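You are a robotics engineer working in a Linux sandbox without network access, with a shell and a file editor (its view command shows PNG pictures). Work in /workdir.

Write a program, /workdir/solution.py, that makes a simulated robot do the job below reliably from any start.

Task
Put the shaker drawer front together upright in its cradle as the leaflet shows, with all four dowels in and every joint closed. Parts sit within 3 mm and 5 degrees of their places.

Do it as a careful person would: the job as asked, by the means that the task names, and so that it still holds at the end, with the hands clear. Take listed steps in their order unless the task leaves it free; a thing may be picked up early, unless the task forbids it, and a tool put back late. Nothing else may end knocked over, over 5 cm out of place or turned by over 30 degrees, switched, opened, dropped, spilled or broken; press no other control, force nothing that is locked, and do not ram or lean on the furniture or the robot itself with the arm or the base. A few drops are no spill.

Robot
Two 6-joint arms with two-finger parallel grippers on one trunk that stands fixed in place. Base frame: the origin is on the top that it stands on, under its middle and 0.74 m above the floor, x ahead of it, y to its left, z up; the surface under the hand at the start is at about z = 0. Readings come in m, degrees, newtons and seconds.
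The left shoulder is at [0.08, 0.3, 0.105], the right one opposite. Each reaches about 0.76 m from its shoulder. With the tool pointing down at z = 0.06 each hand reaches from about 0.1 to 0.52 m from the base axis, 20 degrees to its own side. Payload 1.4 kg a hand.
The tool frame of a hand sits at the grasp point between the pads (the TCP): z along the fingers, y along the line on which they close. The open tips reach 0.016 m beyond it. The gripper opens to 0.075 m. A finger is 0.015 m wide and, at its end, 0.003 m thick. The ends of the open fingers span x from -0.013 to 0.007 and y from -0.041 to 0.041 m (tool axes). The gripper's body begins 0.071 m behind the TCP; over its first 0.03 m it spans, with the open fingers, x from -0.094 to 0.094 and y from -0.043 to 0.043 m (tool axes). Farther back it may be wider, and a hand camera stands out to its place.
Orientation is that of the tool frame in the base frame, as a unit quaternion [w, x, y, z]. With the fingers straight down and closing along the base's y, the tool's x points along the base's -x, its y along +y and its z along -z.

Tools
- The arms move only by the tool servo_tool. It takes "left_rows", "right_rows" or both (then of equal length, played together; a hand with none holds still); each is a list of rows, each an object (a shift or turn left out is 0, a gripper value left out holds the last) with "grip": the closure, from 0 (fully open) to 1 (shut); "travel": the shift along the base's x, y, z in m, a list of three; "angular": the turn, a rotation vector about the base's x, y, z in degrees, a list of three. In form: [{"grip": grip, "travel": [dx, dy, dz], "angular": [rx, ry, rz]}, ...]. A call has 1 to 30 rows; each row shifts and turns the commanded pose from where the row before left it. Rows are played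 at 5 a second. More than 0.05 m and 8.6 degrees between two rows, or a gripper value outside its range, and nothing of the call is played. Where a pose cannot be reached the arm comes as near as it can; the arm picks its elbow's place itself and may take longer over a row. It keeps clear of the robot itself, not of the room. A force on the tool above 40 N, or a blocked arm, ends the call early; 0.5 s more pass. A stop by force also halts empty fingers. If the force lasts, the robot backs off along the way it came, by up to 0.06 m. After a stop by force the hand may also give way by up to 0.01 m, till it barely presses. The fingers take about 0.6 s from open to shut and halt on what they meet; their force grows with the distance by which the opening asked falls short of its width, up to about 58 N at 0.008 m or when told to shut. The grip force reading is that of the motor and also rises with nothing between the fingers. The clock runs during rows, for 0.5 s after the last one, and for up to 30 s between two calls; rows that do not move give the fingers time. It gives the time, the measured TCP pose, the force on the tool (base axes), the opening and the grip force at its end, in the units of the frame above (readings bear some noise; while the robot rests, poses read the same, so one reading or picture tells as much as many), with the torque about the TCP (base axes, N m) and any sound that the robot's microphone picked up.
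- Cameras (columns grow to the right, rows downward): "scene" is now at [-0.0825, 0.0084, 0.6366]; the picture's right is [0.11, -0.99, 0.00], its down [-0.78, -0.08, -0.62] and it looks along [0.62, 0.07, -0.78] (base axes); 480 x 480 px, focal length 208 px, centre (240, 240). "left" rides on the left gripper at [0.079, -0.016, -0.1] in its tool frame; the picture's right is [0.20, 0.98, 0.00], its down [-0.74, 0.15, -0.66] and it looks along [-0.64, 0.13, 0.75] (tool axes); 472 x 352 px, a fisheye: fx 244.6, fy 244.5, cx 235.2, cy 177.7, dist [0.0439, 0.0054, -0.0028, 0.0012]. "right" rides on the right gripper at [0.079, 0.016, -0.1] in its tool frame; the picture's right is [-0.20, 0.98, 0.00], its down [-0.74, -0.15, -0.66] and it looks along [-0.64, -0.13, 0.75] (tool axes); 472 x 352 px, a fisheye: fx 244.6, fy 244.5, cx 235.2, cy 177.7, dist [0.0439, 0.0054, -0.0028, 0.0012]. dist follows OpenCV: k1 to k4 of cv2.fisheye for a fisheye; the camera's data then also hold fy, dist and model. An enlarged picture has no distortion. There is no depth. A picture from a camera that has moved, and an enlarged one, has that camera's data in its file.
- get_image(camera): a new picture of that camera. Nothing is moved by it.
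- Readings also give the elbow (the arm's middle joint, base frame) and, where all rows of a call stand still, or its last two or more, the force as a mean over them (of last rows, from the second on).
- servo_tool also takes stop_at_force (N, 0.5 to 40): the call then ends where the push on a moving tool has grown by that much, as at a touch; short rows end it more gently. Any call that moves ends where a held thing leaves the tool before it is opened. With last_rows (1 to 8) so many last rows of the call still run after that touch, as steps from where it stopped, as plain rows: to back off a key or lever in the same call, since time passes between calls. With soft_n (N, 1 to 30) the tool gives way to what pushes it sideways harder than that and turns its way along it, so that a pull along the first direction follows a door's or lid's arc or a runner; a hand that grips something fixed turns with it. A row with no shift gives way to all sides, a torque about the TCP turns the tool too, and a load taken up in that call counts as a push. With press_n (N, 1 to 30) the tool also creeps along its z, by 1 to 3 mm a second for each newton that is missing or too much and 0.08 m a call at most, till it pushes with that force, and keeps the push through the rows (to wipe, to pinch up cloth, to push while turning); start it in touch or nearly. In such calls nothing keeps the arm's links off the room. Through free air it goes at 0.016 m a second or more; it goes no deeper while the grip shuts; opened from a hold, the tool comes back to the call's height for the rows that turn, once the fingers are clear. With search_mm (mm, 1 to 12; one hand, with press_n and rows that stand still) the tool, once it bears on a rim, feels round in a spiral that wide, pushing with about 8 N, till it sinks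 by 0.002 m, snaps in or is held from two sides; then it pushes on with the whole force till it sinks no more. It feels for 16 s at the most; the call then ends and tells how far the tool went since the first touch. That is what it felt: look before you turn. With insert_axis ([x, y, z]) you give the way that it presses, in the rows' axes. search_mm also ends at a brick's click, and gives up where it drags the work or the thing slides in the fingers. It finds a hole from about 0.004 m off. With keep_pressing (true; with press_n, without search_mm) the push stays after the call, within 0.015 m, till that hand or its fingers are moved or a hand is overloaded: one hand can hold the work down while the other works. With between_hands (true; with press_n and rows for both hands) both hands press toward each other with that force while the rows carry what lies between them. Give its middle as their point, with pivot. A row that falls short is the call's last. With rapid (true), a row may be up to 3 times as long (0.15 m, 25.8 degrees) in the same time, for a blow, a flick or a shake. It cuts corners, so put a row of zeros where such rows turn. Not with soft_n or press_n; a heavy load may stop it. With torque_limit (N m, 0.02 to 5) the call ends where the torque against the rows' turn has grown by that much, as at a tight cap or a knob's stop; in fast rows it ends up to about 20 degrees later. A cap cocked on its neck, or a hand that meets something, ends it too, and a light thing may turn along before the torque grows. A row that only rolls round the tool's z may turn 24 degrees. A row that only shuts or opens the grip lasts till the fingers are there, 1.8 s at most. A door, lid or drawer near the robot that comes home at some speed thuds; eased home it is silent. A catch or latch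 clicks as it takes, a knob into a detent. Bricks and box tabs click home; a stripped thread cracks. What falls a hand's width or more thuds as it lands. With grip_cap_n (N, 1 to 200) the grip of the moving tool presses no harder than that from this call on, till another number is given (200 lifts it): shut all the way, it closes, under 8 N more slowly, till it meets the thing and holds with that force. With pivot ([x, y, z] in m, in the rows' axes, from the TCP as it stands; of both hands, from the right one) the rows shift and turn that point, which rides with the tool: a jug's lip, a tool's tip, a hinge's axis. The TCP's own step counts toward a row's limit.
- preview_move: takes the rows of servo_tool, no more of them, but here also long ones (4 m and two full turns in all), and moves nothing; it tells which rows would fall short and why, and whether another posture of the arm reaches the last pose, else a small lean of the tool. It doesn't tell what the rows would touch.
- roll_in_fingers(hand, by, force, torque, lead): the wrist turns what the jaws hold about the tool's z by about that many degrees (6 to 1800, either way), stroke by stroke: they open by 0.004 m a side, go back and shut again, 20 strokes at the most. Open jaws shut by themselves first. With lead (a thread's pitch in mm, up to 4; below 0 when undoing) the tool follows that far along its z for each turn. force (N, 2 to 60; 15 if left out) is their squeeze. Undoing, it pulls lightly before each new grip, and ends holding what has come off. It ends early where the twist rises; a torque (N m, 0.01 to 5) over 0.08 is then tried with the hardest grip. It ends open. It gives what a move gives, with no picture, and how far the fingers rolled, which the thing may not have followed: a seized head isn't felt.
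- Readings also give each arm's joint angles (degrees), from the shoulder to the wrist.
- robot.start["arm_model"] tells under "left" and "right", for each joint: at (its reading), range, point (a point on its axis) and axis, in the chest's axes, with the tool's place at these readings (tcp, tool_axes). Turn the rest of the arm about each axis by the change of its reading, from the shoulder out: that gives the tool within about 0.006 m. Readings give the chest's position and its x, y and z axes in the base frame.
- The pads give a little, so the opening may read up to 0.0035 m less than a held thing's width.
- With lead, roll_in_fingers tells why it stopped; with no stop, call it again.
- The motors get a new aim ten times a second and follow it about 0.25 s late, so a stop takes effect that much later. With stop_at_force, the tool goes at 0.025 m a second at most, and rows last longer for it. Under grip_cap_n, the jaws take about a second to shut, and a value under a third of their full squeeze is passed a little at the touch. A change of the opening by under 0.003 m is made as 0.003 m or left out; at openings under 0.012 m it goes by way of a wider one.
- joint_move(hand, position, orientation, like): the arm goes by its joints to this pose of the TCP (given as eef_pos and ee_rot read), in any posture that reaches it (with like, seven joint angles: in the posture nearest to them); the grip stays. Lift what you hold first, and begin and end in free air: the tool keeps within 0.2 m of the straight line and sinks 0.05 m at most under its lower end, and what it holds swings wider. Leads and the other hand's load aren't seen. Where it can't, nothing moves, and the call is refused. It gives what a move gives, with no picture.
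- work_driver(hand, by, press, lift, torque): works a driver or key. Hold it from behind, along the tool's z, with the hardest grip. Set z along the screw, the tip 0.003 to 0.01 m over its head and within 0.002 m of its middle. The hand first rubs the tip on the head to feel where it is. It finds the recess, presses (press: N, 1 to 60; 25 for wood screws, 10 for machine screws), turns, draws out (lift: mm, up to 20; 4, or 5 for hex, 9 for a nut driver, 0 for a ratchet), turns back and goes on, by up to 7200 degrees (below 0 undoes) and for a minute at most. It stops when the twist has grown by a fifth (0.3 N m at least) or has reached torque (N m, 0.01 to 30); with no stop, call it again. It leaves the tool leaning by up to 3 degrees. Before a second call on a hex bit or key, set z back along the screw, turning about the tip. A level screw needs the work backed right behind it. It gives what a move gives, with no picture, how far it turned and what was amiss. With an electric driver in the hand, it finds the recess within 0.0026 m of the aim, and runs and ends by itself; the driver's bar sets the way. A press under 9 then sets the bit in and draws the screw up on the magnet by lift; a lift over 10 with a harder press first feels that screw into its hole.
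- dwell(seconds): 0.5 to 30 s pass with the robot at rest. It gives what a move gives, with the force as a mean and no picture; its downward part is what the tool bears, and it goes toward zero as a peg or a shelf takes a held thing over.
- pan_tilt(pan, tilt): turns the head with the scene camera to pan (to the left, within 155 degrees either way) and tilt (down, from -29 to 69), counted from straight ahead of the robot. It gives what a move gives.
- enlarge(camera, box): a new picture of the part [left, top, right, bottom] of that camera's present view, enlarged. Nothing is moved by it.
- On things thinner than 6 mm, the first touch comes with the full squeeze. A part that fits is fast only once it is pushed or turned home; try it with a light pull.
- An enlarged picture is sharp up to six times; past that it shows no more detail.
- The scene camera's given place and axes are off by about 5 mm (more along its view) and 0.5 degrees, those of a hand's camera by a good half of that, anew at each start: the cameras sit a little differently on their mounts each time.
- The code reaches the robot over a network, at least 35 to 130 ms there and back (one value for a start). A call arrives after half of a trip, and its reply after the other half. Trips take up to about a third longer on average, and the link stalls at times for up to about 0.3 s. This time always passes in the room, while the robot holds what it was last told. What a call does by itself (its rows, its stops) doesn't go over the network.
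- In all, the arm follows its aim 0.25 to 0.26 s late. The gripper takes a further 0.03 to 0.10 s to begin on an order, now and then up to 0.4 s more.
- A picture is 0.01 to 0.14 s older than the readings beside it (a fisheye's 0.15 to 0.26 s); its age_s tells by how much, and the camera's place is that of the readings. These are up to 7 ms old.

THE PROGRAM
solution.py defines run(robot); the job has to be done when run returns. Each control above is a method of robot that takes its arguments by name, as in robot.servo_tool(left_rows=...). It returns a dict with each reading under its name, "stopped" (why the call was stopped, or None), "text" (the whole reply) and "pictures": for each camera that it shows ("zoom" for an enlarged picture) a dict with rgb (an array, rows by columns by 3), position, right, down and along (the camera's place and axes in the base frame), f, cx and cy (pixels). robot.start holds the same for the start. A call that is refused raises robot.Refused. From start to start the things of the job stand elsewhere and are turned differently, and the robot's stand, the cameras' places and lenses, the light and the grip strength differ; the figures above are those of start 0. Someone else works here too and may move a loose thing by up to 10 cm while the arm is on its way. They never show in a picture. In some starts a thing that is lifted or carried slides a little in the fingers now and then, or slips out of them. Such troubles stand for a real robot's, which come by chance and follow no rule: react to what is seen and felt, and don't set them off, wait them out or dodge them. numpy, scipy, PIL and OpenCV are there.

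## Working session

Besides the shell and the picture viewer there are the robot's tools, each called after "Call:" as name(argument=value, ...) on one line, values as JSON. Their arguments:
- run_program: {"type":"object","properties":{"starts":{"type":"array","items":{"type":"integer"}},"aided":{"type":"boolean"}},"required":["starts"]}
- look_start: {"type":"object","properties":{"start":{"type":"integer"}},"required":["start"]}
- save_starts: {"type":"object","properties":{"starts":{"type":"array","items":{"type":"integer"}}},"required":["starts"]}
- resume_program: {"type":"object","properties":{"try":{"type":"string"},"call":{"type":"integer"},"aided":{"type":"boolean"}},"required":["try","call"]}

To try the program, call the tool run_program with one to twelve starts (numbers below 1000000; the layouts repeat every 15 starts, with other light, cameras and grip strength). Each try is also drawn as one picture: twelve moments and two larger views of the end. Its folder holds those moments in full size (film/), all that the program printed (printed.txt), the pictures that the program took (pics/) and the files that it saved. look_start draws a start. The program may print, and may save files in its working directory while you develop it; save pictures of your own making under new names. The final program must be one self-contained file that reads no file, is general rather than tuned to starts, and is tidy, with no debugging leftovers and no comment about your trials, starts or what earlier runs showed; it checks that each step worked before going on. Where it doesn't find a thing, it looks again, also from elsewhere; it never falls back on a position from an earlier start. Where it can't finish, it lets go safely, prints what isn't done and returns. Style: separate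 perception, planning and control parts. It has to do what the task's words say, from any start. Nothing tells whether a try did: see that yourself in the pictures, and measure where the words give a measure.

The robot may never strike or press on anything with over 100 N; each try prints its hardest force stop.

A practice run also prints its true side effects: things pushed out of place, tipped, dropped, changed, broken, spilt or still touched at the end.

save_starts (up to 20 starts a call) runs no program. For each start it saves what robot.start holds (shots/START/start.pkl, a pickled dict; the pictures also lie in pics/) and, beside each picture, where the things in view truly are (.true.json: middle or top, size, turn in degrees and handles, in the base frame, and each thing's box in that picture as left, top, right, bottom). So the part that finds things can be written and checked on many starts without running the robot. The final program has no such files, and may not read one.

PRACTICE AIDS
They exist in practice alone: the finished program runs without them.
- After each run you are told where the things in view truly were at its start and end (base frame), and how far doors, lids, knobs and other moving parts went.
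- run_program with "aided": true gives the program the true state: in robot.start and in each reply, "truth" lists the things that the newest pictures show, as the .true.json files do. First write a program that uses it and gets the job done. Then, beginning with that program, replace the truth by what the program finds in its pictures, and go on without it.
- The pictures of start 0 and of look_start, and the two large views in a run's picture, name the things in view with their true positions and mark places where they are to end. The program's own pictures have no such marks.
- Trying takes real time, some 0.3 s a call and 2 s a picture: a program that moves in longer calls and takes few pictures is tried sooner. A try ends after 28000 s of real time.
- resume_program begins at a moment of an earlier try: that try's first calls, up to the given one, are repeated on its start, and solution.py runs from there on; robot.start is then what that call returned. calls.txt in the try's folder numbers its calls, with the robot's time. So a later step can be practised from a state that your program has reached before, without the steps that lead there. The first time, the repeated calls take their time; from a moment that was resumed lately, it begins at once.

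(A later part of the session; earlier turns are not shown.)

```bash
cd /workdir && cat src/b_edges.py src/c_search.py
```

```text
from a_geometry import *
# ======================================================================================
# Perception: pictures, and fitting the drawings to the edges in them
# ======================================================================================

# A tint is log red/green, log blue/green and, with little weight, log brightness. These are the
# tints of each material's upright and level faces, less that of the table.
TINTS = {"table": ((0.0, 0.0, -0.08), (0.0, 0.0, 0.0)),
         "wood": ((0.28, -0.17, 0.0), (0.21, -0.05, 0.12)),
         "brown": ((0.38, -0.18, -0.14), (0.38, -0.13, -0.03)),
         "dowel": ((0.51, -0.37, -0.06), (0.38, -0.18, 0.08)),
         "panel": ((0.18, 0.06, -0.04), (0.17, 0.06, 0.05)),
         "paper": ((0.16, 0.06, 0.06), (0.16, 0.06, 0.11)),
         "robot": ((0.17, 0.08, -0.2), (0.17, 0.08, -0.15)),
         "room": ((0.17, 0.06, 0.03), (0.17, 0.06, 0.03))}
MATERIALS = list(TINTS)
TINT_TABLE = np.array(list(TINTS.values()))
CLEAR_CUT = 0.09  # the least change of tint by which an edge is known from a shadow
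TABLE, ROBOT, ROOM = (MATERIALS.index(name) for name in ("table", "robot", "room"))


class Frame:
    """A pose that a fit may change."""

    def __init__(self, T):
        self.T = np.array(T)


class Body:
    """A shape that rides on a frame."""

    def __init__(self, name, shape, frame, offset=None):
        self.name, self.shape, self.frame = name, shape, frame
        self.offset = np.eye(4) if offset is None else offset

    @property
    def T(self):
        return self.frame.T @ self.offset


class Picture:
    """An image with its lens model; `frame` is the pose of the camera that took it."""

    def __init__(self, data, frame=None):
        self.rgb = np.asarray(data["rgb"])
        self.height, self.width = self.rgb.shape[:2]
        self.focal = np.array([data["f"], data.get("fy", data["f"])], float)
        self.fisheye = np.array(data["dist"], float) if data.get("model") == "fisheye" else None
        self.centre = np.array([data["cx"], data["cy"]], float)
        axes = np.array([data["right"], data["down"], data["along"]], float).T
        self.given = pose(Rotation.from_matrix(axes).as_matrix(), data["position"])
        self.frame = frame or Frame(self.given)
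        self._smoothed = {}

    def _bend(self, angle):
        return angle * np.polyval(np.r_[self.fisheye[::-1], 1.0], angle ** 2)

    def pixels(self, local):
        """Pixel coordinates of points in the camera's own axes."""
        if self.fisheye is None:
            return self.centre + self.focal * local[..., :2] / np.maximum(local[..., 2:], 1e-4)
        across = np.maximum(np.linalg.norm(local[..., :2], axis=-1, keepdims=True), 1e-9)
        return self.centre + self.focal * local[..., :2] / across * self._bend(np.arctan2(across, local[..., 2:]))

    def project(self, points):
        return self.pixels(transform(inverse(self.frame.T), points))

    def rays(self, pixels):
        """Unit directions, in the world's axes, that the pixels look along."""
        xy = (pixels - self.centre) / self.focal
        if self.fisheye is None:
            local = unit(np.c_[xy, np.ones(len(xy))])
        else:
            bent = np.maximum(np.linalg.norm(xy, axis=1, keepdims=True), 1e-9)
            angle = bent.copy()
            for _ in range(6):
                angle *= bent / self._bend(angle)
            local = np.c_[xy / bent * np.sin(angle), np.cos(angle)]
        return local @ self.frame.T[:3, :3].T

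    def contains(self, pixels, border=0.0):
        return np.all((pixels > border) & (pixels < np.array([self.width, self.height]) - border), axis=-1)

    def colours(self, pixels, blur=0.7):
        """Smoothed colour at the pixels (any leading shape)."""
        if blur not in self._smoothed:
            self._smoothed[blur] = cv2.GaussianBlur(self.rgb.astype(np.float32), (0, 0), blur)
        at = (pixels - 0.5).astype(np.float32)
        at = at.reshape(len(at), -1, 2)
        found = cv2.remap(self._smoothed[blur], at[..., 0], at[..., 1], cv2.INTER_CUBIC,
                          borderMode=cv2.BORDER_REPLICATE)
        return np.maximum(found, 0).reshape(pixels.shape[:-1] + (3,))


def tint_of(colours):
    logs = np.log(colours + 6.0)
    return np.stack([logs[..., 0] - logs[..., 1], logs[..., 2] - logs[..., 1], 0.2 * logs[..., 1]], -1)


def cast(origin, directions, bodies):
    """What each ray meets first: distance, material, surface normal and index of the body."""
    count = len(directions)
    distance, material, owner = np.full(count, 9.0), np.full(count, ROOM), np.full(count, -1)
    normal = np.tile(UP, (count, 1))
    for index, body in enumerate(bodies):
        T = body.T
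        start, along = transform(inverse(T), origin), directions @ T[:3, :3]
        for solid in body.shape.solids:
            to_centre = solid.centre - start
            near = np.flatnonzero(to_centre @ to_centre - (along @ to_centre) ** 2 < solid.radius ** 2)
            if not len(near):
                continue
            slope = along[near] @ solid.planes[:, :3].T
            slope[np.abs(slope) < 1e-12] = 1e-12
            reach = -(solid.planes[:, :3] @ start + solid.planes[:, 3]) / slope
            entering = np.where(slope < 0, reach, -np.inf)
            face, enter = entering.argmax(1), entering.max(1)
            hit = (enter < np.where(slope > 0, reach, np.inf).min(1)) & (enter > 0) & (enter < distance[near])
            rays = near[hit]
            distance[rays], material[rays], owner[rays] = enter[hit], MATERIALS.index(solid.material), index
            normal[rays] = solid.planes[face[hit], :3] @ T[:3, :3].T
    return distance, material, normal, owner


class Outline:
    """Points on those edges of a body that a picture should show, and the change of tint across each."""

    def __init__(self, picture, body, scene, spacing=7.0, gap=2.5):
        self.picture, self.body = picture, body
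        eye = picture.frame.T[:3, 3]
        points, tangents, edge, share = self._spread(body.shape, transform(inverse(body.T), eye), spacing)
        self.points, self.tangents, self.edge, self.share = points, tangents, edge, share
        self.contrast, self.trust = np.zeros((len(points), 3)), np.ones(len(points))
        self.is_clear = np.zeros(len(points), bool)
        pixels, normals = self.in_picture()
        inside = picture.contains(pixels, 4.0) & (self.local()[:, 2] > 0.02)
        self._keep(inside)
        pixels, normals = pixels[inside], normals[inside]
        if not len(pixels):
            return
        offsets = np.array([-gap, -0.3, 0.0, 0.3, gap])
        probes = pixels[:, None] + offsets[:, None] * normals[:, None]
        rays = picture.rays(probes.reshape(-1, 2))
        distance, material, surface, _ = (a.reshape((len(pixels), 5) + a.shape[1:]) for a in cast(eye, rays, scene))
        hits = rays.reshape(-1, 5, 3) * distance[..., None]

        def same_face(i, j):
            return ((material[:, i] == material[:, j]) & ((surface[:, i] * surface[:, j]).sum(1) > 0.9)
                    & (np.abs(((hits[:, i] - hits[:, j]) * surface[:, i]).sum(1)) < 0.5 * MM))

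        seen = distance[:, 2] > np.linalg.norm(self.local(), axis=1) - 0.3 * MM
        distinct = ~same_face(1, 3) | body.shape.is_rim[self.edge]
        is_round = material == MATERIALS.index("dowel")
        alone = ((same_face(0, 1) | is_round[:, :2].all(1)) & (same_face(3, 4) | is_round[:, 3:].all(1)))
        boundary = (material[:, 1] != material[:, 3]) & (material[:, 0] == material[:, 1]) & (material[:, 3] == material[:, 4])
        tints = TINT_TABLE[material, (surface[..., 2] > 0.6).astype(int)]
        self.contrast = (tints[:, 3] - tints[:, 1]) * (material[:, 3] != material[:, 1])[:, None]
        self.trust = np.where(alone, 1.0, 0.15)
        self.is_clear = (np.linalg.norm(self.contrast, axis=1) > CLEAR_CUT) & (material != ROOM).all(1)
        unscreened = (material != ROBOT).all(1) | ((body.shape.material == "robot") & boundary)
        self._keep(seen & distinct & (alone | boundary) & unscreened)

    def _spread(self, shape, eye, spacing):
        ends, normals = shape.edges, shape.edge_normals
        facing = np.einsum("ekj,ej->ek", normals, eye - ends.mean(1)) > 0
        sharp = (normals[:, 0] * normals[:, 1]).sum(1) < 0.82
        wanted = np.where(shape.is_rim, facing[:, 0], (facing[:, 0] != facing[:, 1]) | (facing.all(1) & sharp))
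        edge = np.flatnonzero(wanted)
        a, b = ends[edge, 0], ends[edge, 1]
        span = np.arccos(np.clip((unit(a - eye) * unit(b - eye)).sum(1), -1, 1)) * self.picture.focal[0]
        counts = np.where(span > 1.0, np.clip(np.maximum(span / spacing, np.minimum(span / 3, 4)), 1, 300), 0).astype(int)
        share = np.concatenate([(np.arange(n) + 0.5) / n for n in counts] + [[]])
        edge = np.repeat(edge, counts)
        a, b = ends[edge, 0], ends[edge, 1]
        return a + share[:, None] * (b - a), unit(b - a), edge, share

    def _keep(self, mask):
        for name in ("points", "tangents", "edge", "share", "contrast", "trust", "is_clear"):
            setattr(self, name, getattr(self, name)[mask])

    def local(self):
        return transform(inverse(self.picture.frame.T) @ self.body.T, self.points)

    def in_picture(self):
        """Where the points fall in the picture, and the edge normals there."""
        relative = inverse(self.picture.frame.T) @ self.body.T
        local = transform(relative, self.points)
        pixels = self.picture.pixels(local)
        along = self.picture.pixels(local + 1e-4 * self.tangents @ relative[:3, :3].T) - pixels
        return pixels, unit(np.c_[-along[:, 1], along[:, 0]] + 1e-12)

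    def match(self, reach):
        """Looks across each point, up to `reach` pixels away, for the edge that it stands for."""
        pixels, normals = self.in_picture()
        self.normals, self.found, self.weight = normals, pixels, np.zeros(len(pixels))
        if not len(pixels):
            return
        stride, blur = (0.5, 0.6) if reach < 7 else (1.0, 1.2)
        offsets = np.arange(-math.ceil(reach / stride) - 3, math.ceil(reach / stride) + 4) * stride
        sideways = np.c_[normals[:, 1], -normals[:, 0]][:, None] * 1.5
        line = pixels[:, None] + offsets[:, None] * normals[:, None]
        profile = sum(self.picture.colours(line + k * sideways, blur) for k in (-1, 0, 1)) / 3
        before, after = profile[:, :-4], profile[:, 4:]
        offsets = offsets[2:-2]
        strength = np.linalg.norm(after - before, axis=2)
        size = np.linalg.norm(self.contrast, axis=1, keepdims=True)
        agreement = ((tint_of(after) - tint_of(before)) * self.contrast[:, None]).sum(2) / np.maximum(size, CLEAR_CUT) ** 2
        relative = strength / (np.linalg.norm(after + before, axis=2) / 2 + 40)
        merit = np.where(size > CLEAR_CUT, np.clip(agreement / 0.35, 0, 1), 0.6 * np.clip(relative / 0.09, 0, 1) * (reach < 7))
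        peak = np.zeros_like(strength, bool)
        peak[:, 1:-1] = (strength[:, 1:-1] >= strength[:, :-2]) & (strength[:, 1:-1] > strength[:, 2:])
        merit = merit * peak * (relative > 0.025) * self.picture.contains(line[:, 2:-2], 1.5)
        best = (merit * np.sqrt(relative) * np.exp(-0.5 * (offsets / (0.7 * reach)) ** 2))[:, 1:-1].argmax(1) + 1
        rows = np.arange(len(pixels))
        left, middle, right = (strength[rows, best + k] for k in (-1, 0, 1))
        vertex = np.clip(0.5 * (left - right) / np.minimum(left - 2 * middle + right, -1e-6), -0.5, 0.5)
        self.found = pixels + (offsets[best] + vertex * stride)[:, None] * normals
        self.weight = np.where(merit[rows, best] > 0.25, merit[rows, best], 0.0) * (self.trust if reach < 7 else 1.0)

    def misses(self):
        return ((self.picture.pixels(self.local()) - self.found) * self.normals).sum(1)

    def slopes(self):
        """How the misses change with a step of the camera's frame and of the body's frame."""
        local = self.local()
        base = self.picture.pixels(local)
        gradient = np.stack([((self.picture.pixels(local + 1e-6 * axis) - base) * self.normals).sum(1) / 1e-6
                             for axis in np.eye(3)], 1)
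        in_frame = gradient @ (inverse(self.picture.frame.T) @ self.body.frame.T)[:3, :3]
        on_frame = transform(self.body.offset, self.points)
        return -np.c_[gradient, np.cross(local, gradient)], np.c_[in_frame, np.cross(on_frame, in_frame)]

    def variances(self):
        """Variance of each miss. The points of one edge share the drawing's error, so they count less."""
        group = np.where(self.body.shape.is_short[self.edge], 0, self.edge + 1)
        fellows = np.bincount(group)[group]
        drawing = 0.1 * MM * self.picture.focal[0] / np.linalg.norm(self.local(), axis=1)
        return 0.4 ** 2 + 0.5 * fellows * (0.25 ** 2 + drawing ** 2)

    def hits(self):
        """Which points have an edge of the picture right under them."""
        return (self.weight > 0) & (np.abs(self.misses()) < 1.2)


def spread(shifts, turns):
    """Covariance of a pose from standard deviations in mm and degrees, along and about its own axes."""
    return np.diag(np.r_[np.broadcast_to(shifts, 3) * MM, np.broadcast_to(turns, 3) * DEG] ** 2)


def carried(T):
    """Matrix that turns a step of one frame into the step of a frame that rides on it at T."""
    Rt = T[:3, :3].T
    return np.block([[Rt, Rt @ np.cross(np.eye(3), T[:3, 3]).T], [np.zeros((3, 3)), Rt]])


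class Tie:
    """The belief that a frame stands at `expected`, in the axes of the frame `base` or of the world."""

    def __init__(self, frame, covariance, base=None, expected=None):
        self.frame, self.base, self.information = frame, base, np.linalg.inv(covariance)
        self.expected = self.actual() if expected is None else expected

    def actual(self):
        return self.frame.T if self.base is None else inverse(self.base.T) @ self.frame.T


class Fit:
    """Moves the tied frames until the outlines of the bodies lie on the edges in the pictures."""

    def __init__(self, views, scene, ties):
        self.views, self.scene, self.ties = views, scene, ties
        self.frames = list(dict.fromkeys(tie.frame for tie in ties))
        self.outlines, self.information = [], None

    def run(self, reaches=(14, 8, 5, 3, 2)):
        for reach in reaches:
            outlines = (Outline(picture, body, self.scene) for picture, bodies in self.views for body in bodies)
            self.outlines = [outline for outline in outlines if len(outline.points)]
            for outline in self.outlines:
                outline.match(reach)
            for _ in range(3):
                self._improve(max(reach / 2.5, 0.8))
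        return self

    def _columns(self, count, *slopes):
        J = np.zeros((count, 6 * len(self.frames)))
        for frame, slope in slopes:
            if frame in self.frames:
                first = 6 * self.frames.index(frame)
                J[:, first:first + 6] += slope
        return J

    def _improve(self, tolerance):
        H, g = 0.0, 0.0
        for tie in self.ties:
            J = self._columns(6, (tie.frame, np.eye(6)), (tie.base, -carried(tie.actual())))
            H = H + J.T @ tie.information @ J
            g = g - J.T @ tie.information @ step_between(tie.expected, tie.actual())
        for outline in self.outlines:
            misses = outline.misses()
            weight = outline.weight / (1 + (misses / tolerance) ** 2) ** 2 / outline.variances()
            J = self._columns(len(misses), *zip((outline.picture.frame, outline.body.frame), outline.slopes()))
            H, g = H + J.T @ (J * weight[:, None]), g - J.T @ (weight * misses)
        self.information = H
        for frame, step in zip(self.frames, np.linalg.solve(H, g).reshape(-1, 6)):
            frame.T = nudged(frame.T, step)

    def covariance(self, frame, base=None):
        """Uncertainty of a frame, in the world or as seen from another frame."""
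        relative = frame.T if base is None else inverse(base.T) @ frame.T
        J = self._columns(6, (frame, np.eye(6)), (base, -carried(relative)))
        return J @ np.linalg.solve(self.information, J.T)

    def support(self, body=None, picture=None):
        """The share of the clear-cut edge points that were found, and their number."""
        hits = [o.hits()[o.is_clear] for o in self.outlines if body in (None, o.body) and picture in (None, o.picture)]
        hits = np.concatenate(hits + [[]])
        return hits.sum() / (len(hits) + 1), len(hits)

    def evidence(self):
        """Edge points that were found, less those that were not."""
        return sum((o.trust * np.where(o.hits(), np.minimum(o.weight / o.trust / 0.6, 1.0), -0.7)).sum()
                   for o in self.outlines)


def best_shift(picture, bodies, scene, reach):
    """The bodies' middle in the picture, and the shift in pixels that lays their outlines best on its edges."""
    pixels, normals, contrast = np.zeros((0, 2)), np.zeros((0, 2)), np.zeros((0, 3))
    for outline in (Outline(picture, body, scene) for body in bodies):
        if len(outline.points):
            pixels, normals, contrast = (np.vstack([old, new[outline.is_clear]]) for old, new in zip(
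                (pixels, normals, contrast), outline.in_picture() + (outline.contrast,)))
    if len(pixels) < 8:
        return picture.centre, np.zeros(2)
    steps = np.arange(-reach, reach + 1, 2.0)
    shifts = np.stack(np.meshgrid(steps, steps), -1).reshape(-1, 2)
    at, across = pixels[:, None] + shifts, 3 * normals[:, None]
    change = tint_of(picture.colours(at + across, 2.0)) - tint_of(picture.colours(at - across, 2.0))
    agreement = (change * contrast[:, None]).sum(2) / (contrast ** 2).sum(1)[:, None]
    merit = (np.clip(agreement, -0.7, 0.7) * picture.contains(at)).mean(0)
    return pixels.mean(0), shifts[(merit - 0.03 * (shifts ** 2).sum(1) / reach ** 2).argmax()]


def mosaic(wide, tiles, scale):
    """One picture, `scale` times the size of the wide one, with the enlarged tiles pasted in."""
    data = dict(wide, f=wide["f"] * scale, cx=wide["cx"] * scale, cy=wide["cy"] * scale)
    data["rgb"] = cv2.resize(np.asarray(wide["rgb"]), None, fx=scale, fy=scale, interpolation=cv2.INTER_CUBIC)
    for tile in tiles:
        k = data["f"] / tile["f"]
        placing = np.array([[k, 0, data["cx"] - 0.5 - k * (tile["cx"] - 0.5)],
                            [0, k, data["cy"] - 0.5 - k * (tile["cy"] - 0.5)]])
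        pasted = data["rgb"].copy()
        cv2.warpAffine(np.asarray(tile["rgb"]), placing, pasted.shape[1::-1], pasted, cv2.INTER_LINEAR,
                       cv2.BORDER_TRANSPARENT)
        covered = (pasted != data["rgb"]).any(2)
        exposure = data["rgb"][covered].mean(0) / pasted[covered].mean(0)
        data["rgb"][covered] = np.minimum(pasted[covered] * exposure + 0.5, 255)
    return data
from b_edges import *
# ======================================================================================
# Perception: searching the table for things whose place is not known
# ======================================================================================

WORK_AREA = np.array([[-0.3, -1.1], [0.95, 1.1]])
TINT_SPREAD = np.array([0.04, 0.05, 0.06], np.float32)


def grid_over(area, spacing):
    xs, ys = (np.arange(low, high, spacing) for low, high in area.T)
    return np.stack(np.meshgrid(xs, ys, indexing="ij"), -1)


class TableMap:
    """How likely each pixel of an overview is to show each material, and how far the table reaches."""

    def __init__(self, picture):
        self.picture = picture
        tints = tint_of(cv2.GaussianBlur(picture.rgb.astype(np.float32), (0, 0), 1.0))
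        grid = grid_over(WORK_AREA, 0.01)
        grid = np.dstack([grid, np.zeros(grid.shape[:2])])
        samples = self._lookup(tints, grid[(grid[..., 0] > 0.1) & (np.abs(grid[..., 1]) < 0.5)], np.nan)
        tints -= np.median(samples[samples[:, 0] < np.nanpercentile(samples[:, 0], 20) + 0.06], axis=0)
        distances = np.array([np.min([(((tints - tint) / TINT_SPREAD) ** 2).sum(-1) for tint in pair], axis=0)
                              for pair in TINT_TABLE[:ROOM].astype(np.float32)])
        distances[TABLE] *= 0.4
        likelihood = np.exp(-0.5 * (distances - distances.min(0)))
        self.maps = dict(zip(MATERIALS, likelihood / likelihood.sum(0)))
        self.maps["panel"] = self.maps["paper"] = self.maps["panel"] + self.maps["paper"]
        patches, _ = ndimage.label(ndimage.binary_opening(self.at("table", grid) > 0.5, np.ones((3, 3))))
        top = grid[(patches > 0) & (np.bincount(patches.ravel())[patches] > 60)][:, :2]
        self.table = np.percentile(top, (0.5, 99.5), axis=0) + [[-0.01], [0.01]]

    def _lookup(self, image, points, outside):
        pixels = self.picture.project(points)
        inside = self.picture.contains(pixels)
        columns, rows = np.moveaxis(np.where(inside[..., None], pixels, 0).astype(int), -1, 0)
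        values = image[rows, columns]
        values[~inside] = outside
        return values

    def at(self, material, points):
        return self._lookup(self.maps[material], points, 0.0)

    def explain(self, shape, T):
        """Takes the pixels of a known thing out of the search."""
        outline = cv2.convexHull((self.picture.project(transform(T, shape.corners)) - 0.5).round().astype(np.int32))
        for material, likelihood in self.maps.items():
            if material != "table":
                cv2.fillConvexPoly(likelihood, outline, 0.0)

    def merits(self, shape, attitude, places):
        """How well the box around a shape matches the picture at each (x, y, yaw), from 0 to 1."""
        middle, half = (shape.low + shape.high) / 2, (shape.high - shape.low) / 2
        signs, faces, lengths = [], [], []
        for axis, a, b in itertools.product(range(3), SIDES, SIDES):
            count = 1 + int(half[axis] / 0.035)
            for along in (np.arange(count) + 0.5) / count * 2 - 1:
                signs.append(np.roll([along, a, b], axis))
                faces.append(((axis + 1) % 3 + 3 * (a > 0), (axis + 2) % 3 + 3 * (b > 0)))
                lengths.append(half[axis] / count)
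        signs, faces = np.array(signs), np.array(faces)
        yaws = about(2, places[:, 2])
        R = yaws @ attitude[:3, :3]
        centres = yaws @ transform(attitude, middle) + places * [1, 1, 0]
        eye = np.einsum("nji,nj->ni", R, self.picture.frame.T[:3, 3] - centres)
        facing = np.c_[eye < -half, eye > half]
        weights = (facing[:, faces[:, 0]] != facing[:, faces[:, 1]]) * lengths

        def seen(material, points):
            return self.at(material, centres[:, None] + points @ R.transpose(0, 2, 1))

        inner, outer = signs * np.maximum(half - 4 * MM, 0.3 * half), signs * (half + 6 * MM)
        rim = seen(shape.material, inner) * (1 - seen(shape.material, outer)) * (0.4 + 0.6 * seen("table", outer))
        filled = seen(shape.material, inner[::3] * 0.5).mean(1)
        return 0.8 * (rim * weights).sum(1) / weights.sum(1) + 0.2 * filled

    def find(self, shape, attitude, contents=(), yaws=(-math.pi, 0.0)):
        """The best pose on the table, and its merit, for a shape that rests in the given attitude.

        `contents` lists what stands in it, as shapes with their poses in the shape's axes."""
        def merits_of(places):
            own = np.concatenate([self.merits(shape, attitude, chunk)
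                                  for chunk in np.array_split(places, len(places) // 4000 + 1)])
            best = np.argsort(-own)[:3000]
            if contents:
                held = np.mean([self.merits(part, attitude @ at, places[best]) for part, at in contents], axis=0)
                return places[best], np.sqrt(own[best] * held)
            return places[best], own[best]

        size = np.linalg.norm(shape.high - shape.low)
        spacing, turn_step = np.clip(size / 25, 3 * MM, 12 * MM), min(0.025 / size, 15 * DEG)
        grid = grid_over(self.table + [[0.03], [-0.03]], spacing).reshape(-1, 2)
        middle = np.c_[grid, np.full(len(grid), transform(attitude, (shape.low + shape.high) / 2)[2])]
        likely = sum(self.at(material, middle) for material in {shape.material, *(p.material for p, _ in contents)})
        grid = grid[likely > 0.4]
        if not len(grid):
            return attitude, 0.0
        places, merits = merits_of(np.vstack([np.c_[grid, np.full(len(grid), yaw)]
                                              for yaw in np.arange(*yaws, turn_step)]))
        steps = np.array(list(itertools.product((-1, 0, 1), repeat=3))) * (spacing, spacing, turn_step)
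        for scale in (0.5, 0.3, 0.15):
            places, merits = merits_of((places[np.argsort(-merits)[:25], None] + scale * steps).reshape(-1, 3))
        return flat_pose(*places[merits.argmax()]) @ attitude, merits.max()
```

```bash
cd /workdir && cat src/d_world.py src/e_space.py
```

```text
from c_search import *
# ======================================================================================
# Perception: what is known of where everything is
# ======================================================================================

HALF_X, HALF_Y, HALF_Z = turn(x=math.pi), turn(y=math.pi), turn(z=math.pi)
LEANING = shift(z=0.132) @ turn(x=-30 * DEG)
CONTENTS = {STILE_HOLDER: [("stile", STILE, shift(-0.085, 0, 0.064)), ("muntin", MUNTIN, shift(0, 0, 0.064)),
                           ("stile", STILE, shift(0.085, 0, 0.064) @ HALF_Z)],
            PANEL_HOLDER: [("panel", PANEL, shift(0, e * 0.042, 0.0604)) for e in SIDES],
            DOWEL_HOLDER: [("dowel", DOWEL, shift(x * MM, 0, 0.025)) for x in (-60, -20, 20, 60)]}
LOOK_ALIKES = {RAIL: (HALF_X,), STILE: (HALF_Z,)}  # turns that move nothing but the groove
WELL_SEEN = 0.5  # share of an outline that is found where a thing is truly there


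class Unfinished(Exception):
    """The job cannot go on."""


class Placement(Frame):
    """A frame with the belief of how it stands on a base frame or, without one, in the world.

    `slack` is the uncertainty that comes on top from one look to the next."""

    def __init__(self, relative, covariance, slack, base=None):
        self.relative, self.covariance, self.slack, self.base = relative, covariance, slack, base
        self.predict()

    def predict(self):
        self.T = self.relative if self.base is None else self.base.predict() @ self.relative
        return self.T

    def tie(self):
        return Tie(self, self.covariance + self.slack, self.base, self.relative)

    def learn(self, fit):
        self.relative = self.T if self.base is None else inverse(self.base.T) @ self.T
        self.covariance = fit.covariance(self, self.base)


class ToolPlacement(Placement):
    """Where a tool truly is for given joint readings: a Kalman filter over the errors of the arm.

    Its state is an offset and a give under weight for each joint, a shift of the arm's foot, and a
    further error of each joint that changes as the arm moves."""

    STEADY = np.r_[np.array([1.2, 1.2, 1.2, 2, 2, 2]) * DEG, np.array([0, 0.15, 0.2, 0.8, 0.8, 0.8]) * DEG,
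                   np.array([7, 7, 3]) * MM]
    WANDER = np.array([0.25, 0.25, 0.3, 0.5, 0.5, 0.5]) * DEG

    def __init__(self, chain, q):
        self.nominal, self.chain, self.q, self.base = chain, copy.copy(chain), q, None
        self.state, self.errors = np.zeros(21), np.diag(np.r_[self.STEADY, self.WANDER] ** 2)
        self.predict()

    def _mixing(self, q):
        return np.hstack([np.eye(6), np.diag(self.chain.weight_torques(q)), np.zeros((6, 3)), np.eye(6)])

    def joint_errors(self, q):
        return self._mixing(q) @ self.state

    def pose_at(self, q):
        return self.chain.forward(q + self.joint_errors(q))

    def readings_for(self, posture):
        """The joint readings at which the arm truly has this posture."""
        return posture - self.joint_errors(posture - self.joint_errors(posture))

    def moved_to(self, q):
        kept = np.r_[np.ones(15), np.full(6, math.exp(-np.linalg.norm(q - self.q) / (60 * DEG)))]
        self.state, self.q = self.state * kept, q
        self.errors = self.errors * np.outer(kept, kept) + np.diag(np.r_[self.STEADY, self.WANDER] ** 2 * (1 - kept ** 2))
        self.loosen(0.15)

    def loosen(self, share):
        """Allows for a change in the arm that its readings do not show, as from a load or a push."""
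        now = np.diag(self.errors)[15:]
        self.errors[15:, 15:] += np.diag((share * self.WANDER) ** 2 * np.maximum(1 - now / (2 * self.WANDER) ** 2, 0))

    def predict(self):
        self.T = self.pose_at(self.q)
        return self.T

    def _slope(self):
        H = self.chain.jacobian(self.q + self.joint_errors(self.q)) @ self._mixing(self.q)
        H[:3, 12:15] = self.T[:3, :3].T
        return H

    def tie(self):
        H = self._slope()
        return Tie(self, H @ self.errors @ H.T + spread(0.05, 0.02), None, self.pose_at(self.q))

    def learn(self, fit):
        H = self._slope()
        expected = H @ self.errors @ H.T + spread(0.05, 0.02)
        gain = self.errors @ H.T @ np.linalg.inv(expected)
        for _ in range(2):
            self.state = self.state + gain @ step_between(self.pose_at(self.q), self.T)
            self.chain.base = self.nominal.base + self.state[12:15]
        self.errors = self.errors - gain @ (expected - fit.covariance(self)) @ gain.T
        off = self.joint_errors(self.q)
        self.chain.low, self.chain.high = self.nominal.low + np.maximum(off, 0), self.nominal.high + np.minimum(off, 0)


def on_table(T, shifts, turns):
    """The placement of a thing that lies or stands on the table, uncertain by so many mm and degrees."""
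    into_thing = carried(pose(T[:3, :3]))
    covariance, slack = (into_thing @ C @ into_thing.T for C in (
        spread((shifts, shifts, 0.2), (0.2, 0.2, turns)), spread((0.2, 0.2, 0), (0, 0, 0.05))))
    return Placement(T, covariance, slack)


class Thing(Body):
    """A body of the job. `support` is the thing or arm that it rests in, or None for the table."""

    def __init__(self, name, shape):
        super().__init__(name, shape, None)
        self.support, self.slot = None, None

    def stand(self, T, shifts=10.0, turns=5.0):
        self.frame, self.support = on_table(T, shifts, turns), None

    def rest_in(self, holder, relative, shifts=(0.7, 0.5, 0.3), turns=(1.5, 1.0, 1.0)):
        self.frame = Placement(relative, spread(shifts, turns), spread(0.1, 0.15), holder.frame)
        self.support = holder


class World:
    """The things of the job, and the fits that keep their poses true to the pictures."""

    def __init__(self):
        self.leaflet, self.cradle = Thing("leaflet", LEAFLET), Thing("cradle", CRADLE)
        self.holders = [Thing(name, shape) for name, shape in (
            ("stile holder", STILE_HOLDER), ("panel holder", PANEL_HOLDER), ("dowel holder", DOWEL_HOLDER))]
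        self.parts = [Thing("rail", RAIL) for _ in range(2)]
        for holder in self.holders:
            for name, shape, _ in CONTENTS[holder.shape]:
                self.parts.append(Thing(name, shape))
                self.parts[-1].support = holder
        self.table, self.table_top = None, None

    def set_table(self, bounds):
        self.table = bounds
        self.table_top = Body("table", Shape([box(*bounds.T / MM, (-20, 0), "table")]), Frame(np.eye(4)))

    def things(self):
        """The things whose place is known, each with its pose brought up to date."""
        known = [t for t in [self.leaflet, self.cradle] + self.holders + self.parts if t.frame is not None]
        for thing in known:
            thing.frame.predict()
        return known

    def contents(self, holder):
        return [part for part in self.parts if part.support is holder]

    def fit_for(self, pictures, robot_bodies, also=()):
        """A fit of all things that the pictures show; `also` names robot bodies that take part in it."""
        things = self.things()
        frames = [picture.frame for picture in pictures]
        for frame in frames:
            frame.predict()
        views = [(picture, [body for body in things + list(also) if shows(picture, body)]) for picture in pictures]
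        frames += [body.frame for _, bodies in views for body in bodies]
        for frame in frames:
            if frame.base is not None and frame.base not in frames:
                frames.append(frame.base)
        return Fit(views, things + robot_bodies + [self.table_top], [frame.tie() for frame in dict.fromkeys(frames)])

    def accept(self, fit):
        for frame in fit.frames:
            frame.learn(fit)
        self.things()

    def try_poses(self, thing, poses, pictures, robot_bodies, reaches=(6, 3, 2)):
        """Puts the thing at that one of the poses, each refined by a fit, which the pictures bear out best."""
        placement, results = thing.frame, []
        scene = self.things() + robot_bodies + [self.table_top]
        for T in poses:
            placement.T = T
            relative = T if placement.base is None else inverse(placement.base.T) @ T
            tie = Tie(placement, placement.covariance + placement.slack + spread(0.5, 0.5), placement.base, relative)
            fit = Fit([(picture, [thing]) for picture in pictures], scene, [tie]).run(reaches)
            results.append((fit.evidence(), tie.actual()))
        placement.relative = max(results, key=lambda result: result[0])[1]
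        placement.predict()
        return [evidence for evidence, _ in results]


def shows(picture, body):
    """Whether a body lies in a picture, at least in part, and large enough to be measured."""
    local = transform(inverse(picture.frame.T) @ body.T, body.shape.skin(0.03))
    pixels = picture.pixels(local[local[:, 2] > 0.02])
    return picture.contains(pixels).sum() > 0 and np.ptp(pixels, axis=0).max() > 14
from d_world import *
# ======================================================================================
# Planning: free space and paths through it
# ======================================================================================

PARKED = np.radians([0, -35, 95, 15, 0, 0])
LINKS = [Shape([box((-r, r), (-r, r), (-r, length + r), "robot")]) for r, length in ((42, 264), (38, 252), (45, 74))]
ARM_FOOT = Shape([box((-48, 48), (-48, 48), (0, 140), "robot"), box((-40, 40), (-100, 100), (0, 8), "robot")])
POLE = Shape([box((-25, 25), (-25, 25), (0, 700), "robot"), box((-50, 50), (-50, 50), (0, 60), "robot")])
STALK = Shape([box((-15, 70), (-22, 22), (-140, -112), "robot"), box((62, 96), (-32, 32), (-120, -83), "robot")])
NOTICED = 0.04  # clearances beyond this are all alike


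def gripper_bodies(frame, opening, offset):
    """The gripper as bodies on a frame; `offset` is the tool's pose in that frame."""
    return [Body("finger", FINGERS[side], frame, offset @ shift(y=side * opening / 2)) for side in SIDES] + [
        Body("palm", PALM, frame, offset)]


def link_bodies(chain, q):
    """The links of an arm between its foot and its gripper."""
    pitches = (q[1], q[1] + q[2] - chain.elbow_kink, q[1:4].sum())
    return [Body("link", shape, Frame(pose(about(2, q[0]) @ about(1, pitch), place)))
            for shape, pitch, place in zip(LINKS, pitches, chain.joints_at(q))]


def tool_spheres(opening, camera):
    """Centres and radii of spheres that cover the gripper, in the tool's axes."""
    fingers = np.vstack([FINGERS[side].skin(0.012) + [0, side * opening / 2, 0] for side in SIDES])
    palm = np.array(list(itertools.product((-75, -40, -5), (-28, 0, 28), (-85,)))) * MM
    motor = np.array([(-44, 0, z) for z in (-115, -145)]) * MM
    stalk = np.linspace(motor[1], camera, 6)[2:-1]
    groups = ((fingers, np.clip(-0.08 * fingers[:, 2], 1 * MM, 4 * MM)), (palm, 0.026), (motor, 0.038),
              (stalk, 0.013), (camera[None], 0.022))
    return np.vstack([g for g, _ in groups]), np.concatenate([np.broadcast_to(r, len(g)) for g, r in groups])


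class Obstacles:
    """Bodies as sets of boxes, and perhaps the table, for telling how far spheres are from them."""

    def __init__(self, bodies, table=None):
        self.table, self.bodies = table, []
        for body in bodies:
            corners = transform(body.T, body.shape.corners)
            boxes = [(s.centre, s.half) for s in body.shape.solids]
            self.bodies.append((corners.min(0), corners.max(0), inverse(body.T), *map(np.array, zip(*boxes))))

    def gaps(self, centres, radii):
        """The least gap for each row of spheres."""
        gaps = np.full(centres.shape[:2], NOTICED)
        if self.table is not None:
            beyond = np.maximum(self.table[0, 1] - centres[..., 1], centres[..., 1] - self.table[1, 1])
            gaps = np.minimum(gaps, np.minimum(centres[..., 2], 0.08 - beyond) - radii)
        flat, reach = centres.reshape(-1, 3), np.broadcast_to(radii, gaps.shape).reshape(-1)
        low, high, gaps = flat - (reach + NOTICED)[:, None], flat + (reach + NOTICED)[:, None], gaps.reshape(-1)
        lowest, highest = low.min(0), high.max(0)
        for body_low, body_high, to_body, middles, halves in self.bodies:
            if (lowest < body_high).all() and (highest > body_low).all():
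                near = np.flatnonzero((low < body_high).all(1) & (high > body_low).all(1))
                out = np.abs(transform(to_body, flat[near])[:, None] - middles) - halves
                distance = np.linalg.norm(np.maximum(out, 0), axis=2) + np.minimum(out.max(2), 0)
                gaps[near] = np.minimum(gaps[near], distance.min(1) - reach[near])
        return gaps.reshape(centres.shape[:2]).min(1)


def placed(poses, points):
    """The points as each of several poses carries them."""
    return points @ poses[:, :3, :3].transpose(0, 2, 1) + poses[:, None, :3, 3]


class Space:
    """Tells how clear one arm, with its gripper and load, is of the things around it."""

    def __init__(self, chain, spheres, obstacles):
        self.chain, self.obstacles = chain, obstacles
        self.centres, self.radii = spheres

    def clearance(self, q):
        """The least gap in each of the postures q."""
        tool, joints = placed(self.chain.forward(q), self.centres), self.chain.joints_at(q)
        share = np.linspace(0, 1, 7)[:, None]
        arm = np.concatenate([joints[:, i, None] * (1 - share) + joints[:, i + 1, None] * share for i in (0, 1)], 1)
        outward = (about(2, q[:, 0]) @ about(1, q[:, 1:4].sum(1)))[:, :, 0]
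        wrist = np.stack([joints[:, 3], joints[:, 3] - 0.06 * outward], 1)
        foot = np.broadcast_to(self.chain.base * np.array([[1, 1, 0.3], [1, 1, 0.8]]), (len(q), 2, 3))
        own = np.concatenate([foot, arm[:, :11]], 1)
        squares = (tool ** 2).sum(2)[:, :, None] + (own ** 2).sum(2)[:, None] - 2 * tool @ own.transpose(0, 2, 1)
        to_own = (np.sqrt(np.maximum(squares.min(2), 0)) - self.radii).min(1) - 0.048
        return np.minimum.reduce([to_own, self.obstacles.gaps(tool, self.radii),
                                  self.obstacles.gaps(np.concatenate([arm[:, 3:], wrist], 1), 0.045)])


def joint_line(a, b, step=2 * DEG):
    return np.linspace(a, b, 2 + int(np.abs(b - a).max() / step))


class PathFinder:
    """Joint paths that keep a wide berth, except near their ends, where less may be all there is."""

    def __init__(self, space, start, goal, berth):
        self.space, self.chain, self.ends, self.berth = space, space.chain, np.array([start, goal]), berth
        self.end_gaps = np.minimum(space.clearance(self.ends), berth) - 3 * MM
        self.end_margins = np.minimum(self.chain.margin(self.ends), 2 * DEG) - 0.5 * DEG
        self.random = np.random.default_rng(0)

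    def is_free(self, a, b):
        q = joint_line(a, b)
        away = np.abs(q[:, None] - self.ends).max(2)
        if (self.chain.margin(q) < self.end_margins.min()).any():
            return False
        wrists = self.chain.joints_at(q)[:, 3] - self.chain.base
        if (wrists[:, 0] * np.cos(q[:, 0]) + wrists[:, 1] * np.sin(q[:, 0]) < 0.06).any():
            return False
        needed = np.minimum((self.end_gaps + 0.05 * away).min(1), self.berth)
        return all((self.space.clearance(q[part]) >= needed[part]).all()
                   for part in (slice(2, None, 4), slice(None)) if len(q[part]))

    def find(self, tries=400):
        """Grows a tree of postures from either end until they meet. None if they do not."""
        start, goal = self.ends
        if self.is_free(start, goal):
            return [start, goal]
        for via in self._raised_routes():
            route = [start, *via, goal]
            if all(self.is_free(a, b) for a, b in zip(route, route[1:])):
                return self._shortened(route)
        trees = [[(end, None)] for end in self.ends]
        for attempt in range(tries):
            near = self.ends[attempt % 2] + self.random.normal(0, 0.1 + 0.5 * self.random.random(), 6)
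            tip = self._grow(trees[attempt % 2], np.clip(near, self.chain.low, self.chain.high), 25 * DEG)
            joined = tip and self._grow(trees[1 - attempt % 2], tip[0], math.inf)
            if joined:
                first, second = (tip, joined) if attempt % 2 == 0 else (joined, tip)
                return self._shortened(self._branch(first)[::-1] + self._branch(second)[1:])
        return None

    def _raised_routes(self):
        for lift in (10, 20, 35):
            yield [np.clip(q + np.radians([0, -lift, 0, 0, 0, 0]), self.chain.low, self.chain.high) for q in self.ends]

    def _grow(self, tree, toward, stride):
        parent = min(tree, key=lambda node: np.linalg.norm(node[0] - toward))
        q = parent[0] + (toward - parent[0]) * min(1.0, stride / max(np.abs(toward - parent[0]).max(), 1e-9))
        if not self.is_free(parent[0], q):
            return None
        tree.append((q, parent))
        return tree[-1]

    @staticmethod
    def _branch(node):
        postures = []
        while node:
            postures.append(node[0])
            node = node[1]
        return postures

    def _shortened(self, route):
        kept = [0]
        while kept[-1] < len(route) - 1:
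            kept.append(next(i for i in range(len(route) - 1, kept[-1], -1)
                             if i == kept[-1] + 1 or self.is_free(route[kept[-1]], route[i])))
        return [route[i] for i in kept]
```

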